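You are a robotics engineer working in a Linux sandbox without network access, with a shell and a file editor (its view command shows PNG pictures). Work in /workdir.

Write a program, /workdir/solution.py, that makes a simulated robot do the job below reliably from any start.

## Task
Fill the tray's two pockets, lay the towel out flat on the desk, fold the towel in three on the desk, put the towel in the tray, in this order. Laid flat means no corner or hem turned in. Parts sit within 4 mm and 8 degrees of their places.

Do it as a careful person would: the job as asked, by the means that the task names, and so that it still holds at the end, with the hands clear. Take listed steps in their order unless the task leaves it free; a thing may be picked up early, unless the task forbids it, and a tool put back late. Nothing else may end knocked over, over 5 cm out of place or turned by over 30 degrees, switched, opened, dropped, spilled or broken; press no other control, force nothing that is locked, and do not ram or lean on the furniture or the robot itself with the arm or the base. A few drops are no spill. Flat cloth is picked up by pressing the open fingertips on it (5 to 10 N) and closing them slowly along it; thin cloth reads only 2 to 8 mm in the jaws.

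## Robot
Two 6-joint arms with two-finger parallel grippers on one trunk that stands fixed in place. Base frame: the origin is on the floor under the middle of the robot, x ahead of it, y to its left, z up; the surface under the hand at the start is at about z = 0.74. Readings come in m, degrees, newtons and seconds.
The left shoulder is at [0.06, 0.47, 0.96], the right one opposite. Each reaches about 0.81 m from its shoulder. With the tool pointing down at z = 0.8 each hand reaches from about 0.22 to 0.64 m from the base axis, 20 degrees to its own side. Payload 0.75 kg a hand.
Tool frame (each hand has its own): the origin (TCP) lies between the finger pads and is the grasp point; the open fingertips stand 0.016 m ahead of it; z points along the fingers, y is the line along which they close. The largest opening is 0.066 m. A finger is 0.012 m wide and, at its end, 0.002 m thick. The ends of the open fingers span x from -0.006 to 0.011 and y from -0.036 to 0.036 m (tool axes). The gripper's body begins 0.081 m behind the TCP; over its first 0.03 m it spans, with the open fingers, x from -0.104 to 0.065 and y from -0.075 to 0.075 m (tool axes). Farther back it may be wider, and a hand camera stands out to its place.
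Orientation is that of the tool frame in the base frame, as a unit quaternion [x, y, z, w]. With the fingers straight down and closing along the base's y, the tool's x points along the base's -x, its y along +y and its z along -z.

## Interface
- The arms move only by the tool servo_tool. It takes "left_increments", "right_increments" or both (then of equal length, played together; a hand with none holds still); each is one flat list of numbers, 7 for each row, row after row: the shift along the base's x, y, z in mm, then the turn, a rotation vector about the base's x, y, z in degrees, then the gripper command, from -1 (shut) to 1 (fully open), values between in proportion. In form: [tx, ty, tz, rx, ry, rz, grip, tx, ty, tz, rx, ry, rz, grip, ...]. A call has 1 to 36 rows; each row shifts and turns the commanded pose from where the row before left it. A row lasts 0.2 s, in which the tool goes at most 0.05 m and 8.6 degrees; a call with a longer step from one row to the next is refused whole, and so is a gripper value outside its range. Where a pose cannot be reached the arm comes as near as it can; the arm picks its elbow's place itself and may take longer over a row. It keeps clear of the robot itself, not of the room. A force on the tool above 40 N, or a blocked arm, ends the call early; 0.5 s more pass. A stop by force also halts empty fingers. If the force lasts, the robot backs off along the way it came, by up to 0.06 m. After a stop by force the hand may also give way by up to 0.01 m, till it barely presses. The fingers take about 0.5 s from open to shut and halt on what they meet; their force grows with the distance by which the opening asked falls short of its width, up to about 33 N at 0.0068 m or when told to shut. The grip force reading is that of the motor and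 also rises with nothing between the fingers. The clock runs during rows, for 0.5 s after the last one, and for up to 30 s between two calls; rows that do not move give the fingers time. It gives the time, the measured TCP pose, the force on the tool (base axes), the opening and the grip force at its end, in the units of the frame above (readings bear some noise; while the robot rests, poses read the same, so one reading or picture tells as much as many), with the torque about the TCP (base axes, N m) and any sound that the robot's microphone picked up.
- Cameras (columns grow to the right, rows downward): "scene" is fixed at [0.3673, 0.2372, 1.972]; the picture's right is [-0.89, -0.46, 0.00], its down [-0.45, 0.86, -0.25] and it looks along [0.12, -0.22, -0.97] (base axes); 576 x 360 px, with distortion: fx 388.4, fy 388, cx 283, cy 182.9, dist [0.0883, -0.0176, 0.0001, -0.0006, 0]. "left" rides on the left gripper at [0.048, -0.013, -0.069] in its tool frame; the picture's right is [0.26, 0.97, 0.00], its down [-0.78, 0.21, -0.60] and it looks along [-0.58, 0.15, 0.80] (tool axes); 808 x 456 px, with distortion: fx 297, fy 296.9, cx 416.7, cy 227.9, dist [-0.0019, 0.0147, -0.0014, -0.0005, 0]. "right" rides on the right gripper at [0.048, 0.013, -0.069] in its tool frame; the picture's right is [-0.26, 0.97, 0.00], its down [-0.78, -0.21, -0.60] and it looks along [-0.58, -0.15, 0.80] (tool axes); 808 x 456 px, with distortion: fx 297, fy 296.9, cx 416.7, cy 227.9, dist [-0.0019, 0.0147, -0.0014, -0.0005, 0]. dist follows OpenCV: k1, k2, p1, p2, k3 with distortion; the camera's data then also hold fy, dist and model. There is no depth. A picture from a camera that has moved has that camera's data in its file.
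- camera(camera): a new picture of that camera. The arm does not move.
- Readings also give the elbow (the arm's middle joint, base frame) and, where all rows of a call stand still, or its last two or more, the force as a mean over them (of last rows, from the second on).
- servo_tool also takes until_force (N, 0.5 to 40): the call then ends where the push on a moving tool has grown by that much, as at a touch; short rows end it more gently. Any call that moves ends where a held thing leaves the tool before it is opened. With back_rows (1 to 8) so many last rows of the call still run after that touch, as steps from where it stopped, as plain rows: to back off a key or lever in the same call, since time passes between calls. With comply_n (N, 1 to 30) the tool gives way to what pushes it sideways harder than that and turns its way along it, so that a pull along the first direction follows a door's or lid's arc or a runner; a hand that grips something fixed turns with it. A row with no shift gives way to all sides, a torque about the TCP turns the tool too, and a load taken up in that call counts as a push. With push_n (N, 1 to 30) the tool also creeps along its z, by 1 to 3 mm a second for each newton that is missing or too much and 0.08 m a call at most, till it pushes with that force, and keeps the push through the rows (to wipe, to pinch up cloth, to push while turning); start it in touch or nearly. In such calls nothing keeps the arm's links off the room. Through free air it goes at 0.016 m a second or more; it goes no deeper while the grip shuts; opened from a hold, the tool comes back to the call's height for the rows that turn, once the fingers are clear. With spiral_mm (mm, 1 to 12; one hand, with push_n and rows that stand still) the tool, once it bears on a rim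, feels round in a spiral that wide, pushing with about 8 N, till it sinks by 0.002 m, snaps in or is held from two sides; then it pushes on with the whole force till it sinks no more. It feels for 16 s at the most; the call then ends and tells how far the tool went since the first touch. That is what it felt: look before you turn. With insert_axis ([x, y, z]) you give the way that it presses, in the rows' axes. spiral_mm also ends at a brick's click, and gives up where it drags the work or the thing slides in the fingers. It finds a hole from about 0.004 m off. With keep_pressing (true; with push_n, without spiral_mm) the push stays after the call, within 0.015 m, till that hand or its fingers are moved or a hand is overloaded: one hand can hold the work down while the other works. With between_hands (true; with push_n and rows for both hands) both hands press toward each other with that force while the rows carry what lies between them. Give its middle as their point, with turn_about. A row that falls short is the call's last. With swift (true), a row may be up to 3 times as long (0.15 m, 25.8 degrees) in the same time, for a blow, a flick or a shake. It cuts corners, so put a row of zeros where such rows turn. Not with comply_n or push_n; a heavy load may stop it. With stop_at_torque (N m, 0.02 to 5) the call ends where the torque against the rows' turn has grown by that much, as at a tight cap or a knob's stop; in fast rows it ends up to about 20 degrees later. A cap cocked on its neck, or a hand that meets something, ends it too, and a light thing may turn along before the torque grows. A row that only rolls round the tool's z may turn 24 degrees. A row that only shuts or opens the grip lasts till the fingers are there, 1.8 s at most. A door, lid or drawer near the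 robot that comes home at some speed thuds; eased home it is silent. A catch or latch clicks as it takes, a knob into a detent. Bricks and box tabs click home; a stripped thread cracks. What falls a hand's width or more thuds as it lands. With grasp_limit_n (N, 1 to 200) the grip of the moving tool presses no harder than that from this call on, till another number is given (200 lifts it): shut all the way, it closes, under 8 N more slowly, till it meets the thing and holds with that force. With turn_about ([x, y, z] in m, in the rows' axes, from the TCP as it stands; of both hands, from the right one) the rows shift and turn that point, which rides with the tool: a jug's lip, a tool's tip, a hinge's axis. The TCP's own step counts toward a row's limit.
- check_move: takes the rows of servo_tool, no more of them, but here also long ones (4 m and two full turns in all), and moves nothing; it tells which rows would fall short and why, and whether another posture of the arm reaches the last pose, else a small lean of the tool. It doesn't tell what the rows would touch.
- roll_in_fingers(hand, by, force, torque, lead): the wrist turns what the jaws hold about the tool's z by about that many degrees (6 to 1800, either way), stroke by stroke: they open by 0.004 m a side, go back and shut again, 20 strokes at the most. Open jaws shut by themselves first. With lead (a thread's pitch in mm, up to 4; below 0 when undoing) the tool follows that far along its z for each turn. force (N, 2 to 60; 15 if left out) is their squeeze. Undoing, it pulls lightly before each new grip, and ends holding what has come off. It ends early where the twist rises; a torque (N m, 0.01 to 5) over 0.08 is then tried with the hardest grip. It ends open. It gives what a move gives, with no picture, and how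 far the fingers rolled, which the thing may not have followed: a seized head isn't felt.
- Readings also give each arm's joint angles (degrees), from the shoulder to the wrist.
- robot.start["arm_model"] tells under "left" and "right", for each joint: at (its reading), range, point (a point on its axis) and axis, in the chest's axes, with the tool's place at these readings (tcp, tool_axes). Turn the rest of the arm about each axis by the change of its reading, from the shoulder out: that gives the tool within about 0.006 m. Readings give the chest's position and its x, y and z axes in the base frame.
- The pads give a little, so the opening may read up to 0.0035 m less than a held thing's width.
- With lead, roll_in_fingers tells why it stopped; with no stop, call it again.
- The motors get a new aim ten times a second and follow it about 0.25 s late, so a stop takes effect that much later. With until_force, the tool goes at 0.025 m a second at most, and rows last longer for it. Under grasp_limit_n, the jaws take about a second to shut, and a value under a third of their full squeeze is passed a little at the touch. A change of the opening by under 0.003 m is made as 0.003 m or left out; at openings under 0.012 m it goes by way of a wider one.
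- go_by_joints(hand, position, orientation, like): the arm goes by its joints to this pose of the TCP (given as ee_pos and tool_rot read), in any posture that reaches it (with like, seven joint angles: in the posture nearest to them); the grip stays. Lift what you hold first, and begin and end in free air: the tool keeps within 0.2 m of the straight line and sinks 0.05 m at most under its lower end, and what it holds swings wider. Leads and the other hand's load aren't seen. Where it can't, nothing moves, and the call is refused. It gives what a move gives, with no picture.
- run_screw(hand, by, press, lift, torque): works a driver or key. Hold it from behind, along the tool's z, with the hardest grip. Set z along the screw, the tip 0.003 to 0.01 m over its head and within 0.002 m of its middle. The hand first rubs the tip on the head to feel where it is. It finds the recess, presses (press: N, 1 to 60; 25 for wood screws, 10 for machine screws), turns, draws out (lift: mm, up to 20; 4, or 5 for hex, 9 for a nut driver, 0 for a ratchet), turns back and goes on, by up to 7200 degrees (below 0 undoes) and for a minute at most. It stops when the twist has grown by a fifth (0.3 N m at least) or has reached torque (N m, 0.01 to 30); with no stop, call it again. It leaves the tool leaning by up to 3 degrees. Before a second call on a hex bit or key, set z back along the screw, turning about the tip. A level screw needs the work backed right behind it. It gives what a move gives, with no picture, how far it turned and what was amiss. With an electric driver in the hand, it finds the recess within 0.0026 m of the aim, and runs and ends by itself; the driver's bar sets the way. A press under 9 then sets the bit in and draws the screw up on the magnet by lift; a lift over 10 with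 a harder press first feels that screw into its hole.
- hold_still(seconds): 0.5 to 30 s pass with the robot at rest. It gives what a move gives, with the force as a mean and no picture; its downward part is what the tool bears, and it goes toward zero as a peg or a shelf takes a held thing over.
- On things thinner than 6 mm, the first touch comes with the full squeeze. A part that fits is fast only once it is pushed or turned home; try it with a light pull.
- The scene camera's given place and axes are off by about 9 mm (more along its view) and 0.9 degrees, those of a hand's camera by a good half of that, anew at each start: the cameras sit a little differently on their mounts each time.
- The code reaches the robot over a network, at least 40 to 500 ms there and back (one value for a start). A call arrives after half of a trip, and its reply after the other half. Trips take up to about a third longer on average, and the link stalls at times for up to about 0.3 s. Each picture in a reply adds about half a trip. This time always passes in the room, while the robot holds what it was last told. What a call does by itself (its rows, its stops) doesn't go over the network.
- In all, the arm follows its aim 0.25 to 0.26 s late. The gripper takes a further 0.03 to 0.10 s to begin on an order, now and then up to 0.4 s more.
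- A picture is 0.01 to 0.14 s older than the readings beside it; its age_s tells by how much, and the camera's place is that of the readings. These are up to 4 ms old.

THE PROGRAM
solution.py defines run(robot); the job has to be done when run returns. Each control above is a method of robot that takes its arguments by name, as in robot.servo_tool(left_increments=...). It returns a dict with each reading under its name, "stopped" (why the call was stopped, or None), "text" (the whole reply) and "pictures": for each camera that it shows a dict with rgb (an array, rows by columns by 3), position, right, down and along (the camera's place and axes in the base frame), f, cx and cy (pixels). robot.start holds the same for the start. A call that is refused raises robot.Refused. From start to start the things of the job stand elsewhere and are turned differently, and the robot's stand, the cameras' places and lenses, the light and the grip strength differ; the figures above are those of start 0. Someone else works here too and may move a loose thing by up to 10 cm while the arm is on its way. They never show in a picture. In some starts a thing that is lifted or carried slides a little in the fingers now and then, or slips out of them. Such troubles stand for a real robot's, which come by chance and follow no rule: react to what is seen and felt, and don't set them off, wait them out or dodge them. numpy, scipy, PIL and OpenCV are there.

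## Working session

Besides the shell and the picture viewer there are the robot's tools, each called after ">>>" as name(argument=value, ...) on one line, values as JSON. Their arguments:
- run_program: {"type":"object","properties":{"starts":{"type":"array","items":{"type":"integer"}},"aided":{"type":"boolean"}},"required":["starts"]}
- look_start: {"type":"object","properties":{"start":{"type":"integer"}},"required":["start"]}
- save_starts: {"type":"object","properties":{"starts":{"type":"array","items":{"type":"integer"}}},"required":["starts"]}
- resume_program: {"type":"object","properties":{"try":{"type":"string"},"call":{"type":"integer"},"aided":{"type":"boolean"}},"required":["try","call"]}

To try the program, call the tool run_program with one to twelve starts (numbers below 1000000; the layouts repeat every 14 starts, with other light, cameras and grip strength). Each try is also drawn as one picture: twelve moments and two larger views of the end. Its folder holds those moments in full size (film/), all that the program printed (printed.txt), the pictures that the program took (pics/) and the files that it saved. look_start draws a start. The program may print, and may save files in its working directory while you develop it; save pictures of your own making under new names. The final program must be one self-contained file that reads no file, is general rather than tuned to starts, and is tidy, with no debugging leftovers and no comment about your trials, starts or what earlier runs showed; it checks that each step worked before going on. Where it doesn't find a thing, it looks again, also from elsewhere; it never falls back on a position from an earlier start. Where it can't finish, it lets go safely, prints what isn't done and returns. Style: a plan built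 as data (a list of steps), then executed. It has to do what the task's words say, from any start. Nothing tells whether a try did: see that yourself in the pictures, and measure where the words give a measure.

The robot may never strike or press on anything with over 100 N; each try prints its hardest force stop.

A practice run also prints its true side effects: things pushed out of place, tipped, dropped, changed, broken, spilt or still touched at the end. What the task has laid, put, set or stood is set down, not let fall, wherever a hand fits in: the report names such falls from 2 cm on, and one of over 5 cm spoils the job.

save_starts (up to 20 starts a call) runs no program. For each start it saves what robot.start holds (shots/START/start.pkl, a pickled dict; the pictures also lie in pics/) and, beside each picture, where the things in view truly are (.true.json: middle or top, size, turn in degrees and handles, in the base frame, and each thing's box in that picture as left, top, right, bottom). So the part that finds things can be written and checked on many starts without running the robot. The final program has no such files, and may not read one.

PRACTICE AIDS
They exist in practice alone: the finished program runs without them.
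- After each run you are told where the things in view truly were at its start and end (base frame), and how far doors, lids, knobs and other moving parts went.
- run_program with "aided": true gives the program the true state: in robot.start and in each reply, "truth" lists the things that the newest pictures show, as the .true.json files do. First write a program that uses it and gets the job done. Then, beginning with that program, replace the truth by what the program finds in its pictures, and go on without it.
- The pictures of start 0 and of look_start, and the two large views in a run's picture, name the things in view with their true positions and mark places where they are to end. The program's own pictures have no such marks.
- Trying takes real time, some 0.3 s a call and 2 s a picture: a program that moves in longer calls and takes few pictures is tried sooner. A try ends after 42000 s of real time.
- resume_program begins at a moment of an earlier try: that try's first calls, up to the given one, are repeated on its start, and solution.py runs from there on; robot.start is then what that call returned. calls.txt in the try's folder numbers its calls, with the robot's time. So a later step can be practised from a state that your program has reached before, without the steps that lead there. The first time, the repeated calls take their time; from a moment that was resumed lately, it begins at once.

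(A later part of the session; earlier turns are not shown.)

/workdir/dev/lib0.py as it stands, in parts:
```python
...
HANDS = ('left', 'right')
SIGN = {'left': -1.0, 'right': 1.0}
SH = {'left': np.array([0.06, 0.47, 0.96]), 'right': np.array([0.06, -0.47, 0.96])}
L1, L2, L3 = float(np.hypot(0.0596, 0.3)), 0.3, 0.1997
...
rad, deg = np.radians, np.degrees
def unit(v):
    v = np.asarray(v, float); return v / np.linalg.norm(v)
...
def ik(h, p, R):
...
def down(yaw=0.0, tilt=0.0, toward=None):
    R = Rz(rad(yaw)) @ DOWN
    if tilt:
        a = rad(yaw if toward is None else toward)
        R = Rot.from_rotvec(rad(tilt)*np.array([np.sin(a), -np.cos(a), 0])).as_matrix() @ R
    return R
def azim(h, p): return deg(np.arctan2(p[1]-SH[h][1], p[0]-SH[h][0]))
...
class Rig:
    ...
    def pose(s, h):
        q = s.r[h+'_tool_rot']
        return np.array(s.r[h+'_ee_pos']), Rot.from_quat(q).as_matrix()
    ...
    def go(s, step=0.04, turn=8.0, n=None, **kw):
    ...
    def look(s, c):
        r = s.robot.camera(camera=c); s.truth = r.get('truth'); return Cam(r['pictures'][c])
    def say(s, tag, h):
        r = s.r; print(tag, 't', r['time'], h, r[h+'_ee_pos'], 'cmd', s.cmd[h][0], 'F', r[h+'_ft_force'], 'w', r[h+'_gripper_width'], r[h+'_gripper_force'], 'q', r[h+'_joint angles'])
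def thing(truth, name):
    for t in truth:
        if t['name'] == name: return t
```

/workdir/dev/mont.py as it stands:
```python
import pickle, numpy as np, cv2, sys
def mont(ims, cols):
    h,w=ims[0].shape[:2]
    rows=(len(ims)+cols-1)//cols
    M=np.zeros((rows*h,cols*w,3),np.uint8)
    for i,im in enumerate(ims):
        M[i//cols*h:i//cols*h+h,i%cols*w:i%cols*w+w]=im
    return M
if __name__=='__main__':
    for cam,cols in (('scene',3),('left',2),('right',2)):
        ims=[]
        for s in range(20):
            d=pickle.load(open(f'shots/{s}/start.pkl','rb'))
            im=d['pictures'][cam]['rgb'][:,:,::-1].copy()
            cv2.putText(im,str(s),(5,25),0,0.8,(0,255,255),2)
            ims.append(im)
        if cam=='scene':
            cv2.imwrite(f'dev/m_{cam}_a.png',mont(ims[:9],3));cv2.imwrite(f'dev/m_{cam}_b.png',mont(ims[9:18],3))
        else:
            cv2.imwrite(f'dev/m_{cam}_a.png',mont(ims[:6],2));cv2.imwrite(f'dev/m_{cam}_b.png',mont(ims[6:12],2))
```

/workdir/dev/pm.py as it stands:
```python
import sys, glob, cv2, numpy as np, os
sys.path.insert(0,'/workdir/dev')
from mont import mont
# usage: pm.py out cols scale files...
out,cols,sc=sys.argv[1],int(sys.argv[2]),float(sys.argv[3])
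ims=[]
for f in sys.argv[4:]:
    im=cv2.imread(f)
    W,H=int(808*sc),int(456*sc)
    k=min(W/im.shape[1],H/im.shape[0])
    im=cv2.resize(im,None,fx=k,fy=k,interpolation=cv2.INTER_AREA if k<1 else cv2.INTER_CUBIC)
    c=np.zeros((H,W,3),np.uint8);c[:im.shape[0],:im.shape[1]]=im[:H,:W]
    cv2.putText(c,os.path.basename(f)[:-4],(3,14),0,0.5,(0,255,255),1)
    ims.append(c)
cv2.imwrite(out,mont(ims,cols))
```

```bash
cd /workdir; python3 dev/pm.py dev/v.png 4 0.55 $(for s in 1 3 8 12; do ls runs/005_start$s/pics/*_left.png | grep -v 000_ | tail -1;  ls runs/005_start$s/pics/*_right.png | grep -v 000_; done)
```

```text
(no output)
```

View /workdir/dev/v.png

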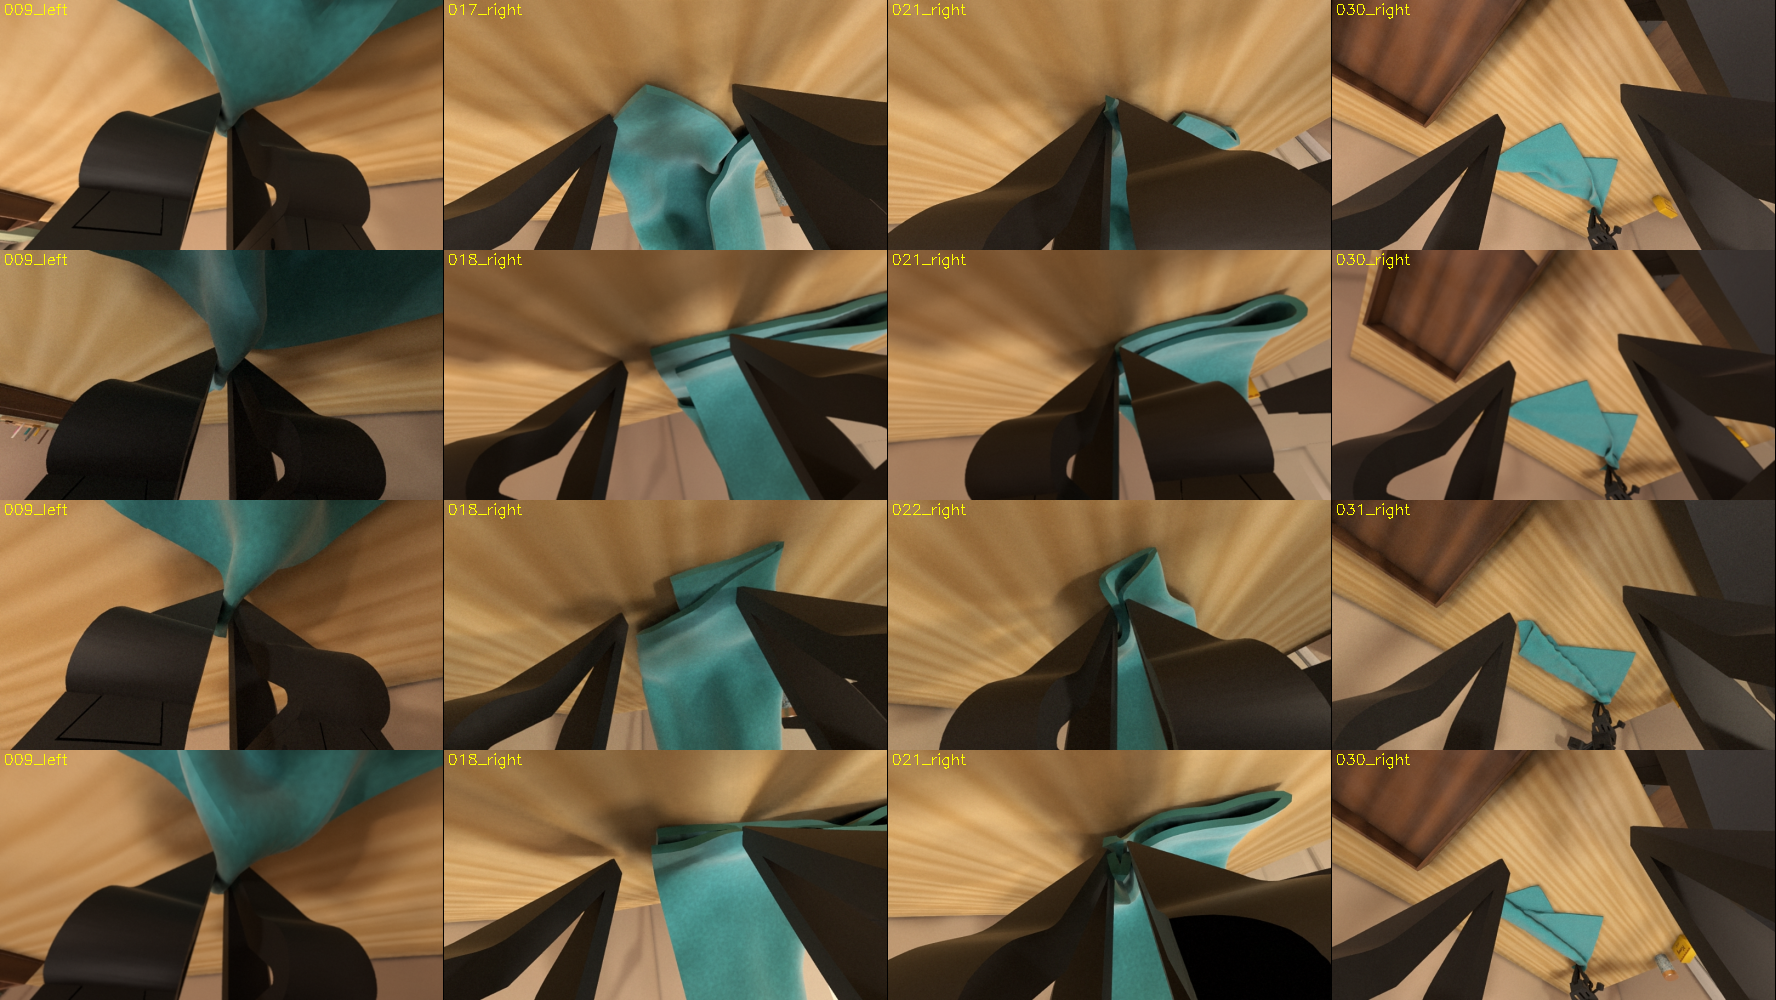

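```bash
cd /workdir
cat > dev/cl.py <<'E'
import os, random, traceback
_log = open('log.txt', 'w')
def print(*a): _log.write(' '.join(str(x) for x in a) + '\n'); _log.flush()
ZT = 0.758
def towel(g, tag, cam='scene'):
    g.tag = tag
    if hasattr(g.robot, 'fake'): return g.robot.fake(tag)
    if cam: g.look(cam)
    t = thing(g.r['truth'], 'towel') if not cam else thing(g.truth, 'towel')
    if t is None: g.look('scene'); t = thing(g.truth, 'towel')
    oc = np.array(t['own_corners'])
    print(tag, 't', g.r['time'], 'open', t['lies_open'], 'top', t['top_z'], oc.round(3).tolist(), 'sides', np.linalg.norm(oc - np.roll(oc, -1, 0), axis=1).round(3), {k: v for k, v in t.items() if k not in ('name','box','lies_open','top_z','own_corners','corners','centre')})
    return oc, np.array(t['centre'])
def air(h, p, yaw=None, lim=0.565, mint=0, toward=None):
    p = np.asarray(p, float); a = azim(h, p) if toward is None else toward
    for t in range(mint, 110):
        R = down(a if yaw is None else yaw, t, a)
        if np.linalg.norm(p - L3*R[:, 2] - SH[h]) < lim: break
    else: print('  unreachable', h, p); R = down(a if yaw is None else yaw, 85, a)
    return p, R
def flat_pose(h, p, close):
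    p = np.asarray(p, float); best = None
    want = deg(np.arctan2(close[1], close[0])) - 90; az = azim(h, p)
    for d in range(-180, 181, 5):
        yaw = want + d; off = min(abs(d), 180 - abs(d)); rel = (yaw - az + 180) % 360 - 180
        if abs(rel) > 110: continue
        for t in range(0, 41, 2):
            R = down(yaw, t)
            if all(np.linalg.norm(p + [0, 0, dz] - L3*R[:, 2] - SH[h]) < 0.585 for dz in (0, 0.04)):
                c = off + 0.5*t + 0.1*abs(rel)
                if best is None or c < best[0]: best = (c, R, az + rel, t)
                break
    if best is None: best = (0, down(az, 40), az, 40)
    print('   pose', h, p, 'yaw', round(best[2]), 'tilt', best[3])
    return best[1]
def tip_pose(xy, R, z):
    return np.array([xy[0], xy[1], z]) - R @ [0.0025, 0, 0.016]
def pinch(g, spec, width=1.0, shots=False, rows=6, press=0.007, shift=None, z=0.74):
    Rs = {h: flat_pose(h, [*xy[:2], ZT], c) for h, (xy, c) in spec.items()}
    P = {h: tip_pose(spec[h][0], Rs[h], z) for h in spec}
    g.go(**{h: [(P[h] + [0, 0, 0.05], Rs[h], width)] for h in spec}, step=0.05)
    g.go(**{h: [(P[h] + [0, 0, 0.012],), (P[h] - [0, 0, 0.005],)] for h in spec}, step=0.02)
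    for h in spec: g.say('  pressed', h)
    if shots:
        for h in spec: g.look(h)
    Q = {h: np.array([*g.cmd[h][0][:2], g.pose(h)[0][2] - press]) for h in spec}
    sh = {h: (shift[h] if shift else 0) for h in spec}
    g.go(**{h: [(Q[h],), (Q[h] + sh[h], None, -1), (None,), (Q[h] + sh[h] + [0, 0, 0.035],)] for h in spec}, n=[1, rows, 2, 2])
    for h in spec: g.say('  shut', h)
    if shots:
        for h in spec: g.look(h)
def perp(d): return np.array([-d[1], d[0], 0])
E
cat > dev/mock.py <<'E'
import sys, pickle, runpy, numpy as np
sys.path.insert(0,'/workdir/dev')
from lib0 import *
import json
class Mock:
    class Refused(Exception): pass
    def __init__(s, n, fakes):
        s.start=pickle.load(open(f'/workdir/shots/{n}/start.pkl','rb')); s.start['truth']=json.load(open(f'/workdir/shots/{n}/pics/000_scene.true.json'))['things']
        s.r={k:v for k,v in s.start.items()}; s.fakes=fakes
        s.P={h:(np.array(s.r[h+'_ee_pos']),Rot.from_quat(s.r[h+'_tool_rot']).as_matrix()) for h in HANDS}; s.q={h:ik(h,*s.P[h]) for h in HANDS}; s.nc=0
    def fake(s,tag):
        oc=np.array(s.fakes[tag],float); sys.stdout.write(f'{tag} t={s.r["time"]:.1f}\n'); return oc,oc.mean(0)
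    def servo_tool(s,**kw):
        s.nc+=1
        for h in HANDS:
            if h+'_increments' not in kw: continue
            rows=np.array(kw[h+'_increments']).reshape(-1,7); assert len(rows)<=36
            p,R=s.P[h]; msg=set()
            for r in rows:
                assert np.linalg.norm(r[:3])<=50.01*(3 if kw.get('swift') else 1) and np.linalg.norm(r[3:6])<=8.6*(3 if kw.get('swift') else 1) and abs(r[6])<=1.0001,r
                p=p+r[:3]/1000; R=Rot.from_rotvec(rad(r[3:6])).as_matrix()@R; q=ik(h,p,R)
                if q is None: msg.add('reach'); continue
                if q[4]>124 or q[4]<8 or abs(q[3])>170 or abs(q[5])>170 or q[1]>70 or q[2]>170: msg.add('limit %s'%np.round(q,-1))
                if np.abs(q-s.q[h]).max()>35: msg.add('jump')
                s.q[h]=q
                low=min((p+R@np.array(c))[2] for c in [(x,y,-.081) for x in (-.104,.065) for y in (-.04,.04)]+[(0,.075,-.081),(0,-.075,-.081),(.068,0,-.06)])
                if low<0.748: msg.add('body low %.2f'%low)
            if msg: sys.stdout.write(f'call {s.nc} {h} {p.round(3)} {sorted(msg)[:4]}\n')
            s.P[h]=(p,R); s.r[h+'_ee_pos']=[p[0],p[1],max(p[2],0.756)]; s.r[h+'_tool_rot']=Rot.from_matrix(R).as_quat()
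        s.r['time']+=len(rows)*.2+.7; return dict(s.r)
    def camera(s,camera): return dict(s.start)
    def hold_still(s,seconds): s.r['time']+=seconds; return dict(s.r)
    def check_move(s,**kw): return {'text':''}
E
cat > dev/e4.py <<'E'
def both(g, pts, ys, step=0.04, yaw=None, n=None, **kw):
    g.go(**{h: [air(h, [x, y, z], None if yaw is None else SIGN[h]*yaw, lim=0.582, **kw) for x, z in pts] for h, y in zip(HANDS, ys)}, step=step, n=n)
def letgo(g, hands=HANDS, to=0.2):
    g.go(**{h: [(None, None, to), (g.cmd[h][0] - 0.04*g.cmd[h][1][:, 2] + [0, 0, 0.02],)] for h in hands}, n=[3, 2])
def view(g, tag):
    g.go(left=([0.33, 0.24, 1.03], down(-45, -12), 1), right=([0.3, -0.22, 1.03], down(45, -12), 1), step=0.05)
    g.look('left'); g.look('right'); return towel(g, tag)
def edge_pinch(g, cl, cr, inward, var):
    u = unit((cl - cr)*[1, 1, 0]); v = perp(u); v = v*np.sign(v @ inward)
    depth, width, still = var
    half = 0.033*(width + 1)/2
    spec = {'left': (cl - 0.02*u + (depth - half)*v, v), 'right': (cr + 0.02*u + (depth - half)*v, v)}
    pinch(g, spec, width=width, shots=True, shift={h: v*half*still for h in HANDS})
    return np.linalg.norm(cl - cr) - 0.04
def run(robot):
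    try: main(robot)
    except Exception: print(traceback.format_exc()); raise
def main(robot):
    g = Rig(robot)
    var = random.choice([(0.02, 0.3, 1.0), (0.035, 0.6, 1.0), (0.025, 0.5, 0.0), (0.045, 1.0, 0.5)]); print('VAR', var)
    t = thing(robot.start['truth'], 'towel'); oc = np.array(t['own_corners']); m = np.array(t['centre'])
    x0 = thing(robot.start['truth'], 'desk')['top'][0] - 0.3
    A = oc[2]; d = unit((m - A)*[1, 1, 0])
    g.go(right=air('right', [0.3, -0.17, 0.9], mint=65), step=0.05)
    pinch(g, {'left': (A + 0.022*d, perp(d))})
    g.go(left=[air('left', [0.52, 0.2, 1.1]), air('left', [0.45, 0.1, 1.35]), air('left', [0.42, 0.05, 1.36])], step=0.05)
    g.go(right=air('right', [0.38, -0.14, 0.88], mint=65), n=[5]); towel(g, 'hang1', 'right')
    g.go(right=air('right', [0.3, -0.08, 0.88], mint=65), n=[3]); oc, m = towel(g, 'hang2', 'right')
    C = oc[0]; p, R = air('right', C + [0, 0, 0.02], mint=65); zt = R[:, 2]
    g.go(right=[(p - 0.05*unit(zt*[1, 1, 0]) - [0, 0, 0.04], R), (p - [0, 0, 0.04],)]); oc, m = towel(g, 'hang3', 'right')
    p = oc[0] + [0, 0, 0.02]
    g.go(right=[(p,), (None, None, -1), (None,)], n=[2, 3, 1]); g.say('airgrip', 'right'); g.look('right')
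    span = np.linalg.norm(g.pose('left')[0] - g.pose('right')[0]); print('span', span)
    xs = max(x0 + 0.07, 0.28); ys = (-0.13 + span - 0.02, -0.13)
    g.go(left=air('left', [0.36, 0.25, 1.2]), right=air('right', [0.34, -0.05, 0.98], mint=40), step=0.05)
    both(g, [(xs, 1.03), (xs, 1.0)], ys, mint=20, n=[1, 3]); towel(g, 'diag')
    both(g, [(xs + 0.06, 0.95), (xs + 0.18, 0.86), (xs + 0.28, 0.785)], ys, mint=20)
    g.go(left=(None, None, 0.5), n=[2])
    g.go(left=[air('left', g.cmd['left'][0] + [-0.03, 0, 0.1]), ([0.33, 0.15, 1.0], down(-45, -12), 1)], step=0.05)
    g.look('left'); oc, m = towel(g, 'laid')
    D = oc[1]; d = unit(unit((oc[2] - D)*[1, 1, 0]) + unit((oc[0] - D)*[1, 1, 0]))
    pinch(g, {'left': (D + 0.022*d, perp(d))}, shots=True)
    yc = 0.02; ys = (yc + 0.115, yc - 0.115)
    both(g, [(0.42, 1.0), (0.38, 1.2)], (yc + 0.10, yc - 0.10), step=0.05)
    xs = max(x0 + 0.02, 0.24)
    both(g, [(xs, 1.19), (xs, 1.17)], ys, n=[1, 3]); towel(g, 'sheet')
    both(g, [(xs + 0.07, 1.12), (xs + 0.2, 1.0), (xs + 0.36, 0.85), (0.68, 0.79)], ys)
    letgo(g); oc, m = view(g, 'flat1')
    near = oc[np.argsort(oc[:, 0])[:2]]; cl, cr = near[np.argsort(-near[:, 1])]
    edge_pinch(g, cl, cr, np.array([1., 0, 0]), var); w = np.linalg.norm(g.pose('left')[0] - g.pose('right')[0])
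    ys = (yc + w/2, yc - w/2)
    both(g, [(0.36, 0.95), (0.55, 1.2), (0.71, 1.19)], ys, yaw=90, step=0.05)
    both(g, [(0.71, 1.17), (0.65, 1.12), (0.5, 0.98), (0.35, 0.83), (max(0.275, x0 + 0.035), 0.765)], ys, yaw=90, n=[3, 1, 1, 1, 1])
    g.look('left'); letgo(g); oc, m = view(g, 'flat2')
    o = np.argsort(oc[:, 0]); near = oc[o[:2]]; cl, cr = near[np.argsort(-near[:, 1])]; fi = o[2:]
    Lt = oc[fi, 0].mean() - near[:, 0].mean()
    edge_pinch(g, cl, cr, np.array([1., 0, 0]), var); w = np.linalg.norm(g.pose('left')[0] - g.pose('right')[0]); ys = (yc + w/2, yc - w/2)
    both(g, [(0.22, 0.92)], ys, yaw=90); oc, m = towel(g, 'pulled')
    xf = oc[fi, 0].mean(); xt = xf - Lt/3 - 0.015; xc = xf - 2*Lt/3
    both(g, [(xc, 0.89), (xc + 0.07, 0.86), (xt - 0.02, 0.80), (xt, 0.772)], ys, yaw=90, step=0.03)
    g.look('left'); letgo(g); oc, m = view(g, 'fold1')
    far = oc[fi]; cl, cr = far[np.argsort(-far[:, 1])]; xf = far[:, 0].mean()
    edge_pinch(g, cl, cr, np.array([-1., 0, 0]), var); w = np.linalg.norm(g.pose('left')[0] - g.pose('right')[0]); ym = far[:, 1].mean(); ys = (ym + w/2, ym - w/2)
    r = Lt/3 - 0.015; xc = xf - Lt/3
    both(g, [(xc + r*np.cos(a), 0.765 + 0.012*a/np.pi + 0.85*r*np.sin(a)) for a in rad([30, 60, 90, 120, 150, 180])], ys, yaw=90)
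    g.look('left'); letgo(g); oc, m = view(g, 'fold2')
    e = np.array([xc - Lt/6, oc[:, 1].min() + 0.015, 0.74])
    pinch(g, {'right': (e, np.array([0, 1., 0]))}, shots=True)
    g.go(right=[air('right', [e[0], e[1] + 0.08, 0.92], 0), air('right', [e[0], e[1] + 0.1, 1.08], 0)]); g.look('left'); towel(g, 'carry')
    T = np.array(thing(robot.start['truth'], 'tray')['top'])
    g.go(right=[air('right', [T[0] + 0.13, T[1], 1.08], 90, toward=30)], left=([0.36, -0.02, 1.0], down(-70, 10)), step=0.05)
    g.go(right=[air('right', [T[0] + a, T[1], z], 90, toward=30) for a, z in ((0.14, 1.035), (0.1, 0.99), (-0.03, 0.89), (-0.13, 0.785))], step=0.03)
    g.look('left'); letgo(g, ('right',), -0.1)
    g.go(right=([T[0] - 0.15, T[1], 1.0], down(20, -10), 1), step=0.05); g.look('right'); towel(g, 'end')
E
cat dev/lib0.py dev/cl.py dev/e4.py > solution.py; mkdir -p /tmp/m; cd /tmp/m; python3 - <<'E'
import sys; sys.path.insert(0,'/workdir/dev')
from mock import *
hang=[[.42,.07,.865],[.4,0,.95],[.43,.04,1.36],[.45,.1,1.1]]
flat=[[.69,-.12,.743],[.69,.16,.743],[.27,.16,.743],[.27,-.12,.743]]
p=np.array(flat);p[:2,0]=.56
F=dict(hang1=hang,hang2=hang,hang3=hang,diag=hang,laid=[[.56,-.13,.78],[.35,.02,.743],[.56,.32,.75],[.35,.18,.743]],sheet=hang,flat1=flat,flat2=flat,pulled=p,fold1=p,fold2=p,carry=p,end=p)
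runpy.run_path('/workdir/solution.py')['run'](Mock(1,F))
E
grep -i "unreach\|pose" log.txt
```

```text
call 1 right [ 0.3  -0.17  0.9 ] ['jump', 'limit [  50.    0.  150.  180.   40. -180.]', 'limit [  60.    0.  150. -170.   30.  170.]']
call 6 right [ 0.38 -0.14  0.88] ['limit [  50.   10.  140.  180.   40. -180.]', 'limit [  50.   10.  150.  180.   40. -180.]', 'limit [  50.   20.  140.  180.   40. -180.]']
hang1 t=15.0
call 7 right [ 0.3  -0.08  0.88] ['limit [  50.   20.  140.  180.   40. -180.]', 'limit [  60.   20.  140.  180.   40. -180.]']
hang2 t=16.3
call 8 right [0.42  0.07  0.845] ['limit [  60.   20.  130.  180.   40. -180.]', 'limit [  60.   30.  110.  180.   30. -180.]', 'limit [  60.   30.  120.  180.   30. -180.]', 'limit [  60.   40.   90.  180.   20. -180.]']
hang3 t=18.2
call 9 right [0.42  0.07  0.885] ['limit [  60.   40.   90.  180.   10. -180.]', 'limit [  60.   40.   90.  180.   20. -180.]']
call 10 right [ 0.34 -0.05  0.98] ['jump', 'limit [  60.   30.  100.  180.    0. -180.]', 'limit [  60.   30.  100.  180.   10. -180.]', 'limit [  60.   40.   90.  180.   10. -180.]']
diag t=25.3
laid t=31.6
sheet t=43.1
flat1 t=51.4
call 26 right [ 0.71  -0.098  1.19 ] ['reach']
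call 27 right [ 0.275 -0.098  0.765] ['jump', 'limit [ 30.  40.  40.   0.   0. -60.]', 'limit [ 30.  40.  40. 180.   0. 120.]', 'limit [ 30.  40.  50.  -0.   0. -60.]']
flat2 t=70.7
pulled t=78.3
fold1 t=84.8
fold2 t=98.2
carry t=106.8
end t=118.0
   pose left [0.6225 0.2133 0.758 ] yaw -52 tilt 12
   pose left [0.3717 0.0237 0.758 ] yaw 10 tilt 0
   pose left [0.2702 0.14   0.758 ] yaw -90 tilt 0
   pose right [ 0.2702 -0.1     0.758 ] yaw 90 tilt 0
  unreachable right [ 0.71   -0.0975  1.19  ]
   pose left [0.2702 0.14   0.758 ] yaw -90 tilt 0
   pose right [ 0.2702 -0.1     0.758 ] yaw 90 tilt 0
   pose left [0.5598 0.14   0.758 ] yaw -90 tilt 10
   pose right [ 0.5598 -0.1     0.758 ] yaw 90 tilt 20
   pose right [ 0.35  -0.105  0.758] yaw 0 tilt 0
```

```bash
cd /workdir && ls -la . dev runs && cat dev/lib0.py
```

```text
.:
total 48
drwxr-xr-x  7 agent agent  4096 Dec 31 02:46 .
drwxr-xr-x 22 root  root   4096 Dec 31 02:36 ..
drwxr-xr-x  2 agent agent  4096 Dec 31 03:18 dev
drwxr-xr-x  2 agent agent  4096 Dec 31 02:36 pics
drwxr-xr-x 12 agent agent  4096 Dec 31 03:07 runs
drwxr-xr-x 22 agent agent  4096 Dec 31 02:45 shots
-rw-r--r--  1 agent agent 13866 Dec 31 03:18 solution.py
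drwxr-xr-x  3 agent agent  4096 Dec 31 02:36 start0

dev:
total 19204
drwxr-xr-x 2 agent agent    4096 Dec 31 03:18 .
drwxr-xr-x 7 agent agent    4096 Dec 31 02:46 ..
-rw-r--r-- 1 agent agent    2850 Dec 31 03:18 cl.py
-rw-r--r-- 1 agent agent    1372 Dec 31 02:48 e1.py
-rw-r--r-- 1 agent agent    1173 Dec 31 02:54 e2.py
-rw-r--r-- 1 agent agent    2400 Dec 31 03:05 e3.py
-rw-r--r-- 1 agent agent    5574 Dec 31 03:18 e4.py
-rw-r--r-- 1 agent agent    6324 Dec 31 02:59 fit.py
-rw-r--r-- 1 agent agent  291465 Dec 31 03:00 fit1.pkl
-rw-r--r-- 1 agent agent  300205 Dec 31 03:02 fit2.pkl
-rw-r--r-- 1 agent agent    2279 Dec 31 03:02 fit3.py
-rw-r--r-- 1 agent agent    1473 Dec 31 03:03 fit4.py
-rw-r--r-- 1 agent agent     607 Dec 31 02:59 fitv.py
-rw-r--r-- 1 agent agent    5442 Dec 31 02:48 lib0.py
-rw-r--r-- 1 agent agent 2642697 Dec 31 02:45 m_left_a.png
-rw-r--r-- 1 agent agent 2795336 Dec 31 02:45 m_left_b.png
-rw-r--r-- 1 agent agent 2934995 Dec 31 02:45 m_right_a.png
-rw-r--r-- 1 agent agent 2869002 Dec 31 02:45 m_right_b.png
-rw-r--r-- 1 agent agent 2613450 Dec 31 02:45 m_scene_a.png
-rw-r--r-- 1 agent agent 2777661 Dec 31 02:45 m_scene_b.png
-rw-r--r-- 1 agent agent    2133 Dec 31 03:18 mock.py
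-rw-r--r-- 1 agent agent     861 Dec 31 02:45 mont.py
-rw-r--r-- 1 agent agent     990 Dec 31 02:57 ov.py
-rw-r--r-- 1 agent agent     603 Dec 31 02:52 pm.py
-rw-r--r-- 1 agent agent 2336201 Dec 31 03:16 v.png

runs:
total 48
drwxr-xr-x 12 agent agent 4096 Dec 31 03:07 .
drwxr-xr-x  7 agent agent 4096 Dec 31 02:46 ..
drwxr-xr-x  4 agent agent 4096 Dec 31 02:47 002_start0
drwxr-xr-x  4 agent agent 4096 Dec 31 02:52 003_start1
drwxr-xr-x  4 agent agent 4096 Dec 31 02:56 004_start1
drwxr-xr-x  4 agent agent 4096 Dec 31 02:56 004_start2
drwxr-xr-x  4 agent agent 4096 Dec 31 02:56 004_start3
drwxr-xr-x  4 agent agent 4096 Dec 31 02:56 004_start4
drwxr-xr-x  4 agent agent 4096 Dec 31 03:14 005_start1
drwxr-xr-x  4 agent agent 4096 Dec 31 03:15 005_start12
drwxr-xr-x  4 agent agent 4096 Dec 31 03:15 005_start3
drwxr-xr-x  4 agent agent 4096 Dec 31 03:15 005_start8
import numpy as np, cv2, json, pickle
from scipy.spatial.transform import Rotation as Rot
np.set_printoptions(precision=4, suppress=True, linewidth=170)
HANDS = ('left', 'right')
SIGN = {'left': -1.0, 'right': 1.0}
SH = {'left': np.array([0.06, 0.47, 0.96]), 'right': np.array([0.06, -0.47, 0.96])}
L1, L2, L3 = float(np.hypot(0.0596, 0.3)), 0.3, 0.1997
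A1 = float(np.arctan2(0.0596, 0.3))
def Rx(a): return Rot.from_rotvec([a, 0, 0]).as_matrix()
def Ry(a): return Rot.from_rotvec([0, a, 0]).as_matrix()
def Rz(a): return Rot.from_rotvec([0, 0, a]).as_matrix()
rad, deg = np.radians, np.degrees
def unit(v):
    v = np.asarray(v, float); return v / np.linalg.norm(v)
def fk(h, q):
    s = SIGN[h]; q = rad(np.asarray(q, float))
    if len(q) == 7: q = q[[0, 1, 3, 4, 5, 6]]
    R = Rz(s*q[0]) @ Ry(q[1]); e = SH[h] + R @ [0.0596, 0, 0.3]
    R = R @ Ry(q[2]); w = e + R @ [0, 0, L2]
    R = R @ Rz(s*q[3]) @ Ry(q[4]) @ Rz(s*q[5])
    return w + R[:, 2]*L3, R
def ik(h, p, R):
    s = SIGN[h]; w = np.asarray(p) - L3*R[:, 2] - SH[h]
    d = np.linalg.norm(w)
    if d > 0.598: return None
    az = np.arctan2(w[1], w[0]); r = np.hypot(w[0], w[1])
    bend = np.arccos(np.clip((d*d - L1*L1 - L2*L2)/(2*L1*L2), -1, 1))
    up = np.arctan2(r, w[2]) - np.arctan2(L2*np.sin(bend), L1 + L2*np.cos(bend))
    q2, q3 = up - A1, bend + A1
    M = (Rz(az) @ Ry(q2 + q3)).T @ R
    q5 = np.arccos(np.clip(M[2, 2], -1, 1)); q4 = np.arctan2(M[1, 2], M[0, 2]); q6 = np.arctan2(M[2, 1], -M[2, 0])
    return deg([s*az, q2, q3, s*q4, q5, s*q6])
DOWN = np.diag([-1.0, 1, -1])
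def down(yaw=0.0, tilt=0.0, toward=None):
    R = Rz(rad(yaw)) @ DOWN
    if tilt:
        a = rad(yaw if toward is None else toward)
        R = Rot.from_rotvec(rad(tilt)*np.array([np.sin(a), -np.cos(a), 0])).as_matrix() @ R
    return R
def azim(h, p): return deg(np.arctan2(p[1]-SH[h][1], p[0]-SH[h][0]))
def need_tilt(h, p, lim=0.57):
    for t in range(0, 90, 1):
        R = down(0, t, azim(h, p))
        if np.linalg.norm(np.asarray(p) - L3*R[:, 2] - SH[h]) < lim: return t
    return 90
class Cam:
    def __init__(s, d):
        s.rgb = d['rgb']; s.p = np.array(d['position'], float)
        R = np.stack([d['right'], d['down'], d['along']], 1); s.R = Rot.from_matrix(R).as_matrix()
        s.K = np.array([[d['f'], 0, d['cx']], [0, d.get('fy', d['f']), d['cy']], [0, 0, 1.0]]); s.dist = np.array(d.get('dist', [0]*5), float)
    def proj(s, P):
        P = (np.asarray(P, float).reshape(-1, 3) - s.p) @ s.R
        return cv2.projectPoints(P, np.zeros(3), np.zeros(3), s.K, s.dist)[0].reshape(-1, 2)
    def rays(s, uv):
        n = cv2.undistortPoints(np.asarray(uv, float).reshape(-1, 1, 2), s.K, s.dist).reshape(-1, 2)
        return np.c_[n, np.ones(len(n))] @ s.R.T
    def hit(s, uv, z):
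        d = s.rays(uv); return s.p + d*((z - s.p[2])/d[:, 2])[:, None]
class Rig:
    def __init__(s, robot):
        s.robot = robot; s.r = robot.start; s.cmd = {}; s.grip = {}
        for h in HANDS:
            s.cmd[h] = s.pose(h); s.grip[h] = 1.0 if s.r[h+'_gripper_width'] > 0.02 else -1.0
        s.n = 0
    def pose(s, h):
        q = s.r[h+'_tool_rot']
        return np.array(s.r[h+'_ee_pos']), Rot.from_quat(q).as_matrix()
    def rows(s, h, way, n):
        p, R = s.cmd[h]; g = s.grip[h]; out = []
        for (p1, R1, g1), k in zip(way, n):
            p1 = p if p1 is None else np.asarray(p1, float); R1 = R if R1 is None else R1; g1 = g if g1 is None else g1
            rv = deg(Rot.from_matrix(R1 @ R.T).as_rotvec())/k
            for i in range(k): out.append([*((p1-p)*1000/k), *rv, g + (g1-g)*(i+1)/k])
            p, R, g = p1, R1, g1
        return out, (p, R), g
    def count(s, h, way, step, turn):
        p, R = s.cmd[h]; n = []
        for p1, R1, g1 in way:
            p1 = p if p1 is None else np.asarray(p1, float); R1 = R if R1 is None else R1
            n.append(int(max(1, np.ceil(np.linalg.norm(p1-p)/step - 1e-6), np.ceil(deg(Rot.from_matrix(R1 @ R.T).magnitude())/turn))))
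            p, R = p1, R1
        return n
    def go(s, step=0.04, turn=8.0, n=None, **kw):
        ways = {h: kw.pop(h) for h in HANDS if h in kw}
        ways = {h: [tuple(x) + (None,)*(3-len(x)) for x in (w if isinstance(w, list) else [w])] for h, w in ways.items()}
        cnt = np.max([s.count(h, w, step, turn) for h, w in ways.items()], 0)
        if n is not None: cnt = np.maximum(cnt, n)
        rows = {}
        for h, w in ways.items():
            rows[h], s.cmd[h], s.grip[h] = s.rows(h, w, cnt)
        tot = int(sum(cnt))
        for i in range(0, tot, 36):
            s.r = s.robot.servo_tool(**{h+'_increments': [float(x) for row in rows[h][i:i+36] for x in row] for h in ways}, **kw)
            if s.r['stopped']:
                print('  stopped:', s.r['stopped'])
                for h in ways: s.cmd[h] = s.pose(h)
                break
        for h in ways:
            p, R = s.pose(h)
            if np.linalg.norm(p - s.cmd[h][0]) > 0.02:
                print('  short', h, p, s.cmd[h][0]); s.cmd[h] = (p, R)
        return s.r
    def look(s, c):
        r = s.robot.camera(camera=c); s.truth = r.get('truth'); return Cam(r['pictures'][c])
    def say(s, tag, h):
        r = s.r; print(tag, 't', r['time'], h, r[h+'_ee_pos'], 'cmd', s.cmd[h][0], 'F', r[h+'_ft_force'], 'w', r[h+'_gripper_width'], r[h+'_gripper_force'], 'q', r[h+'_joint angles'])
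def thing(truth, name):
    for t in truth:
        if t['name'] == name: return t
```

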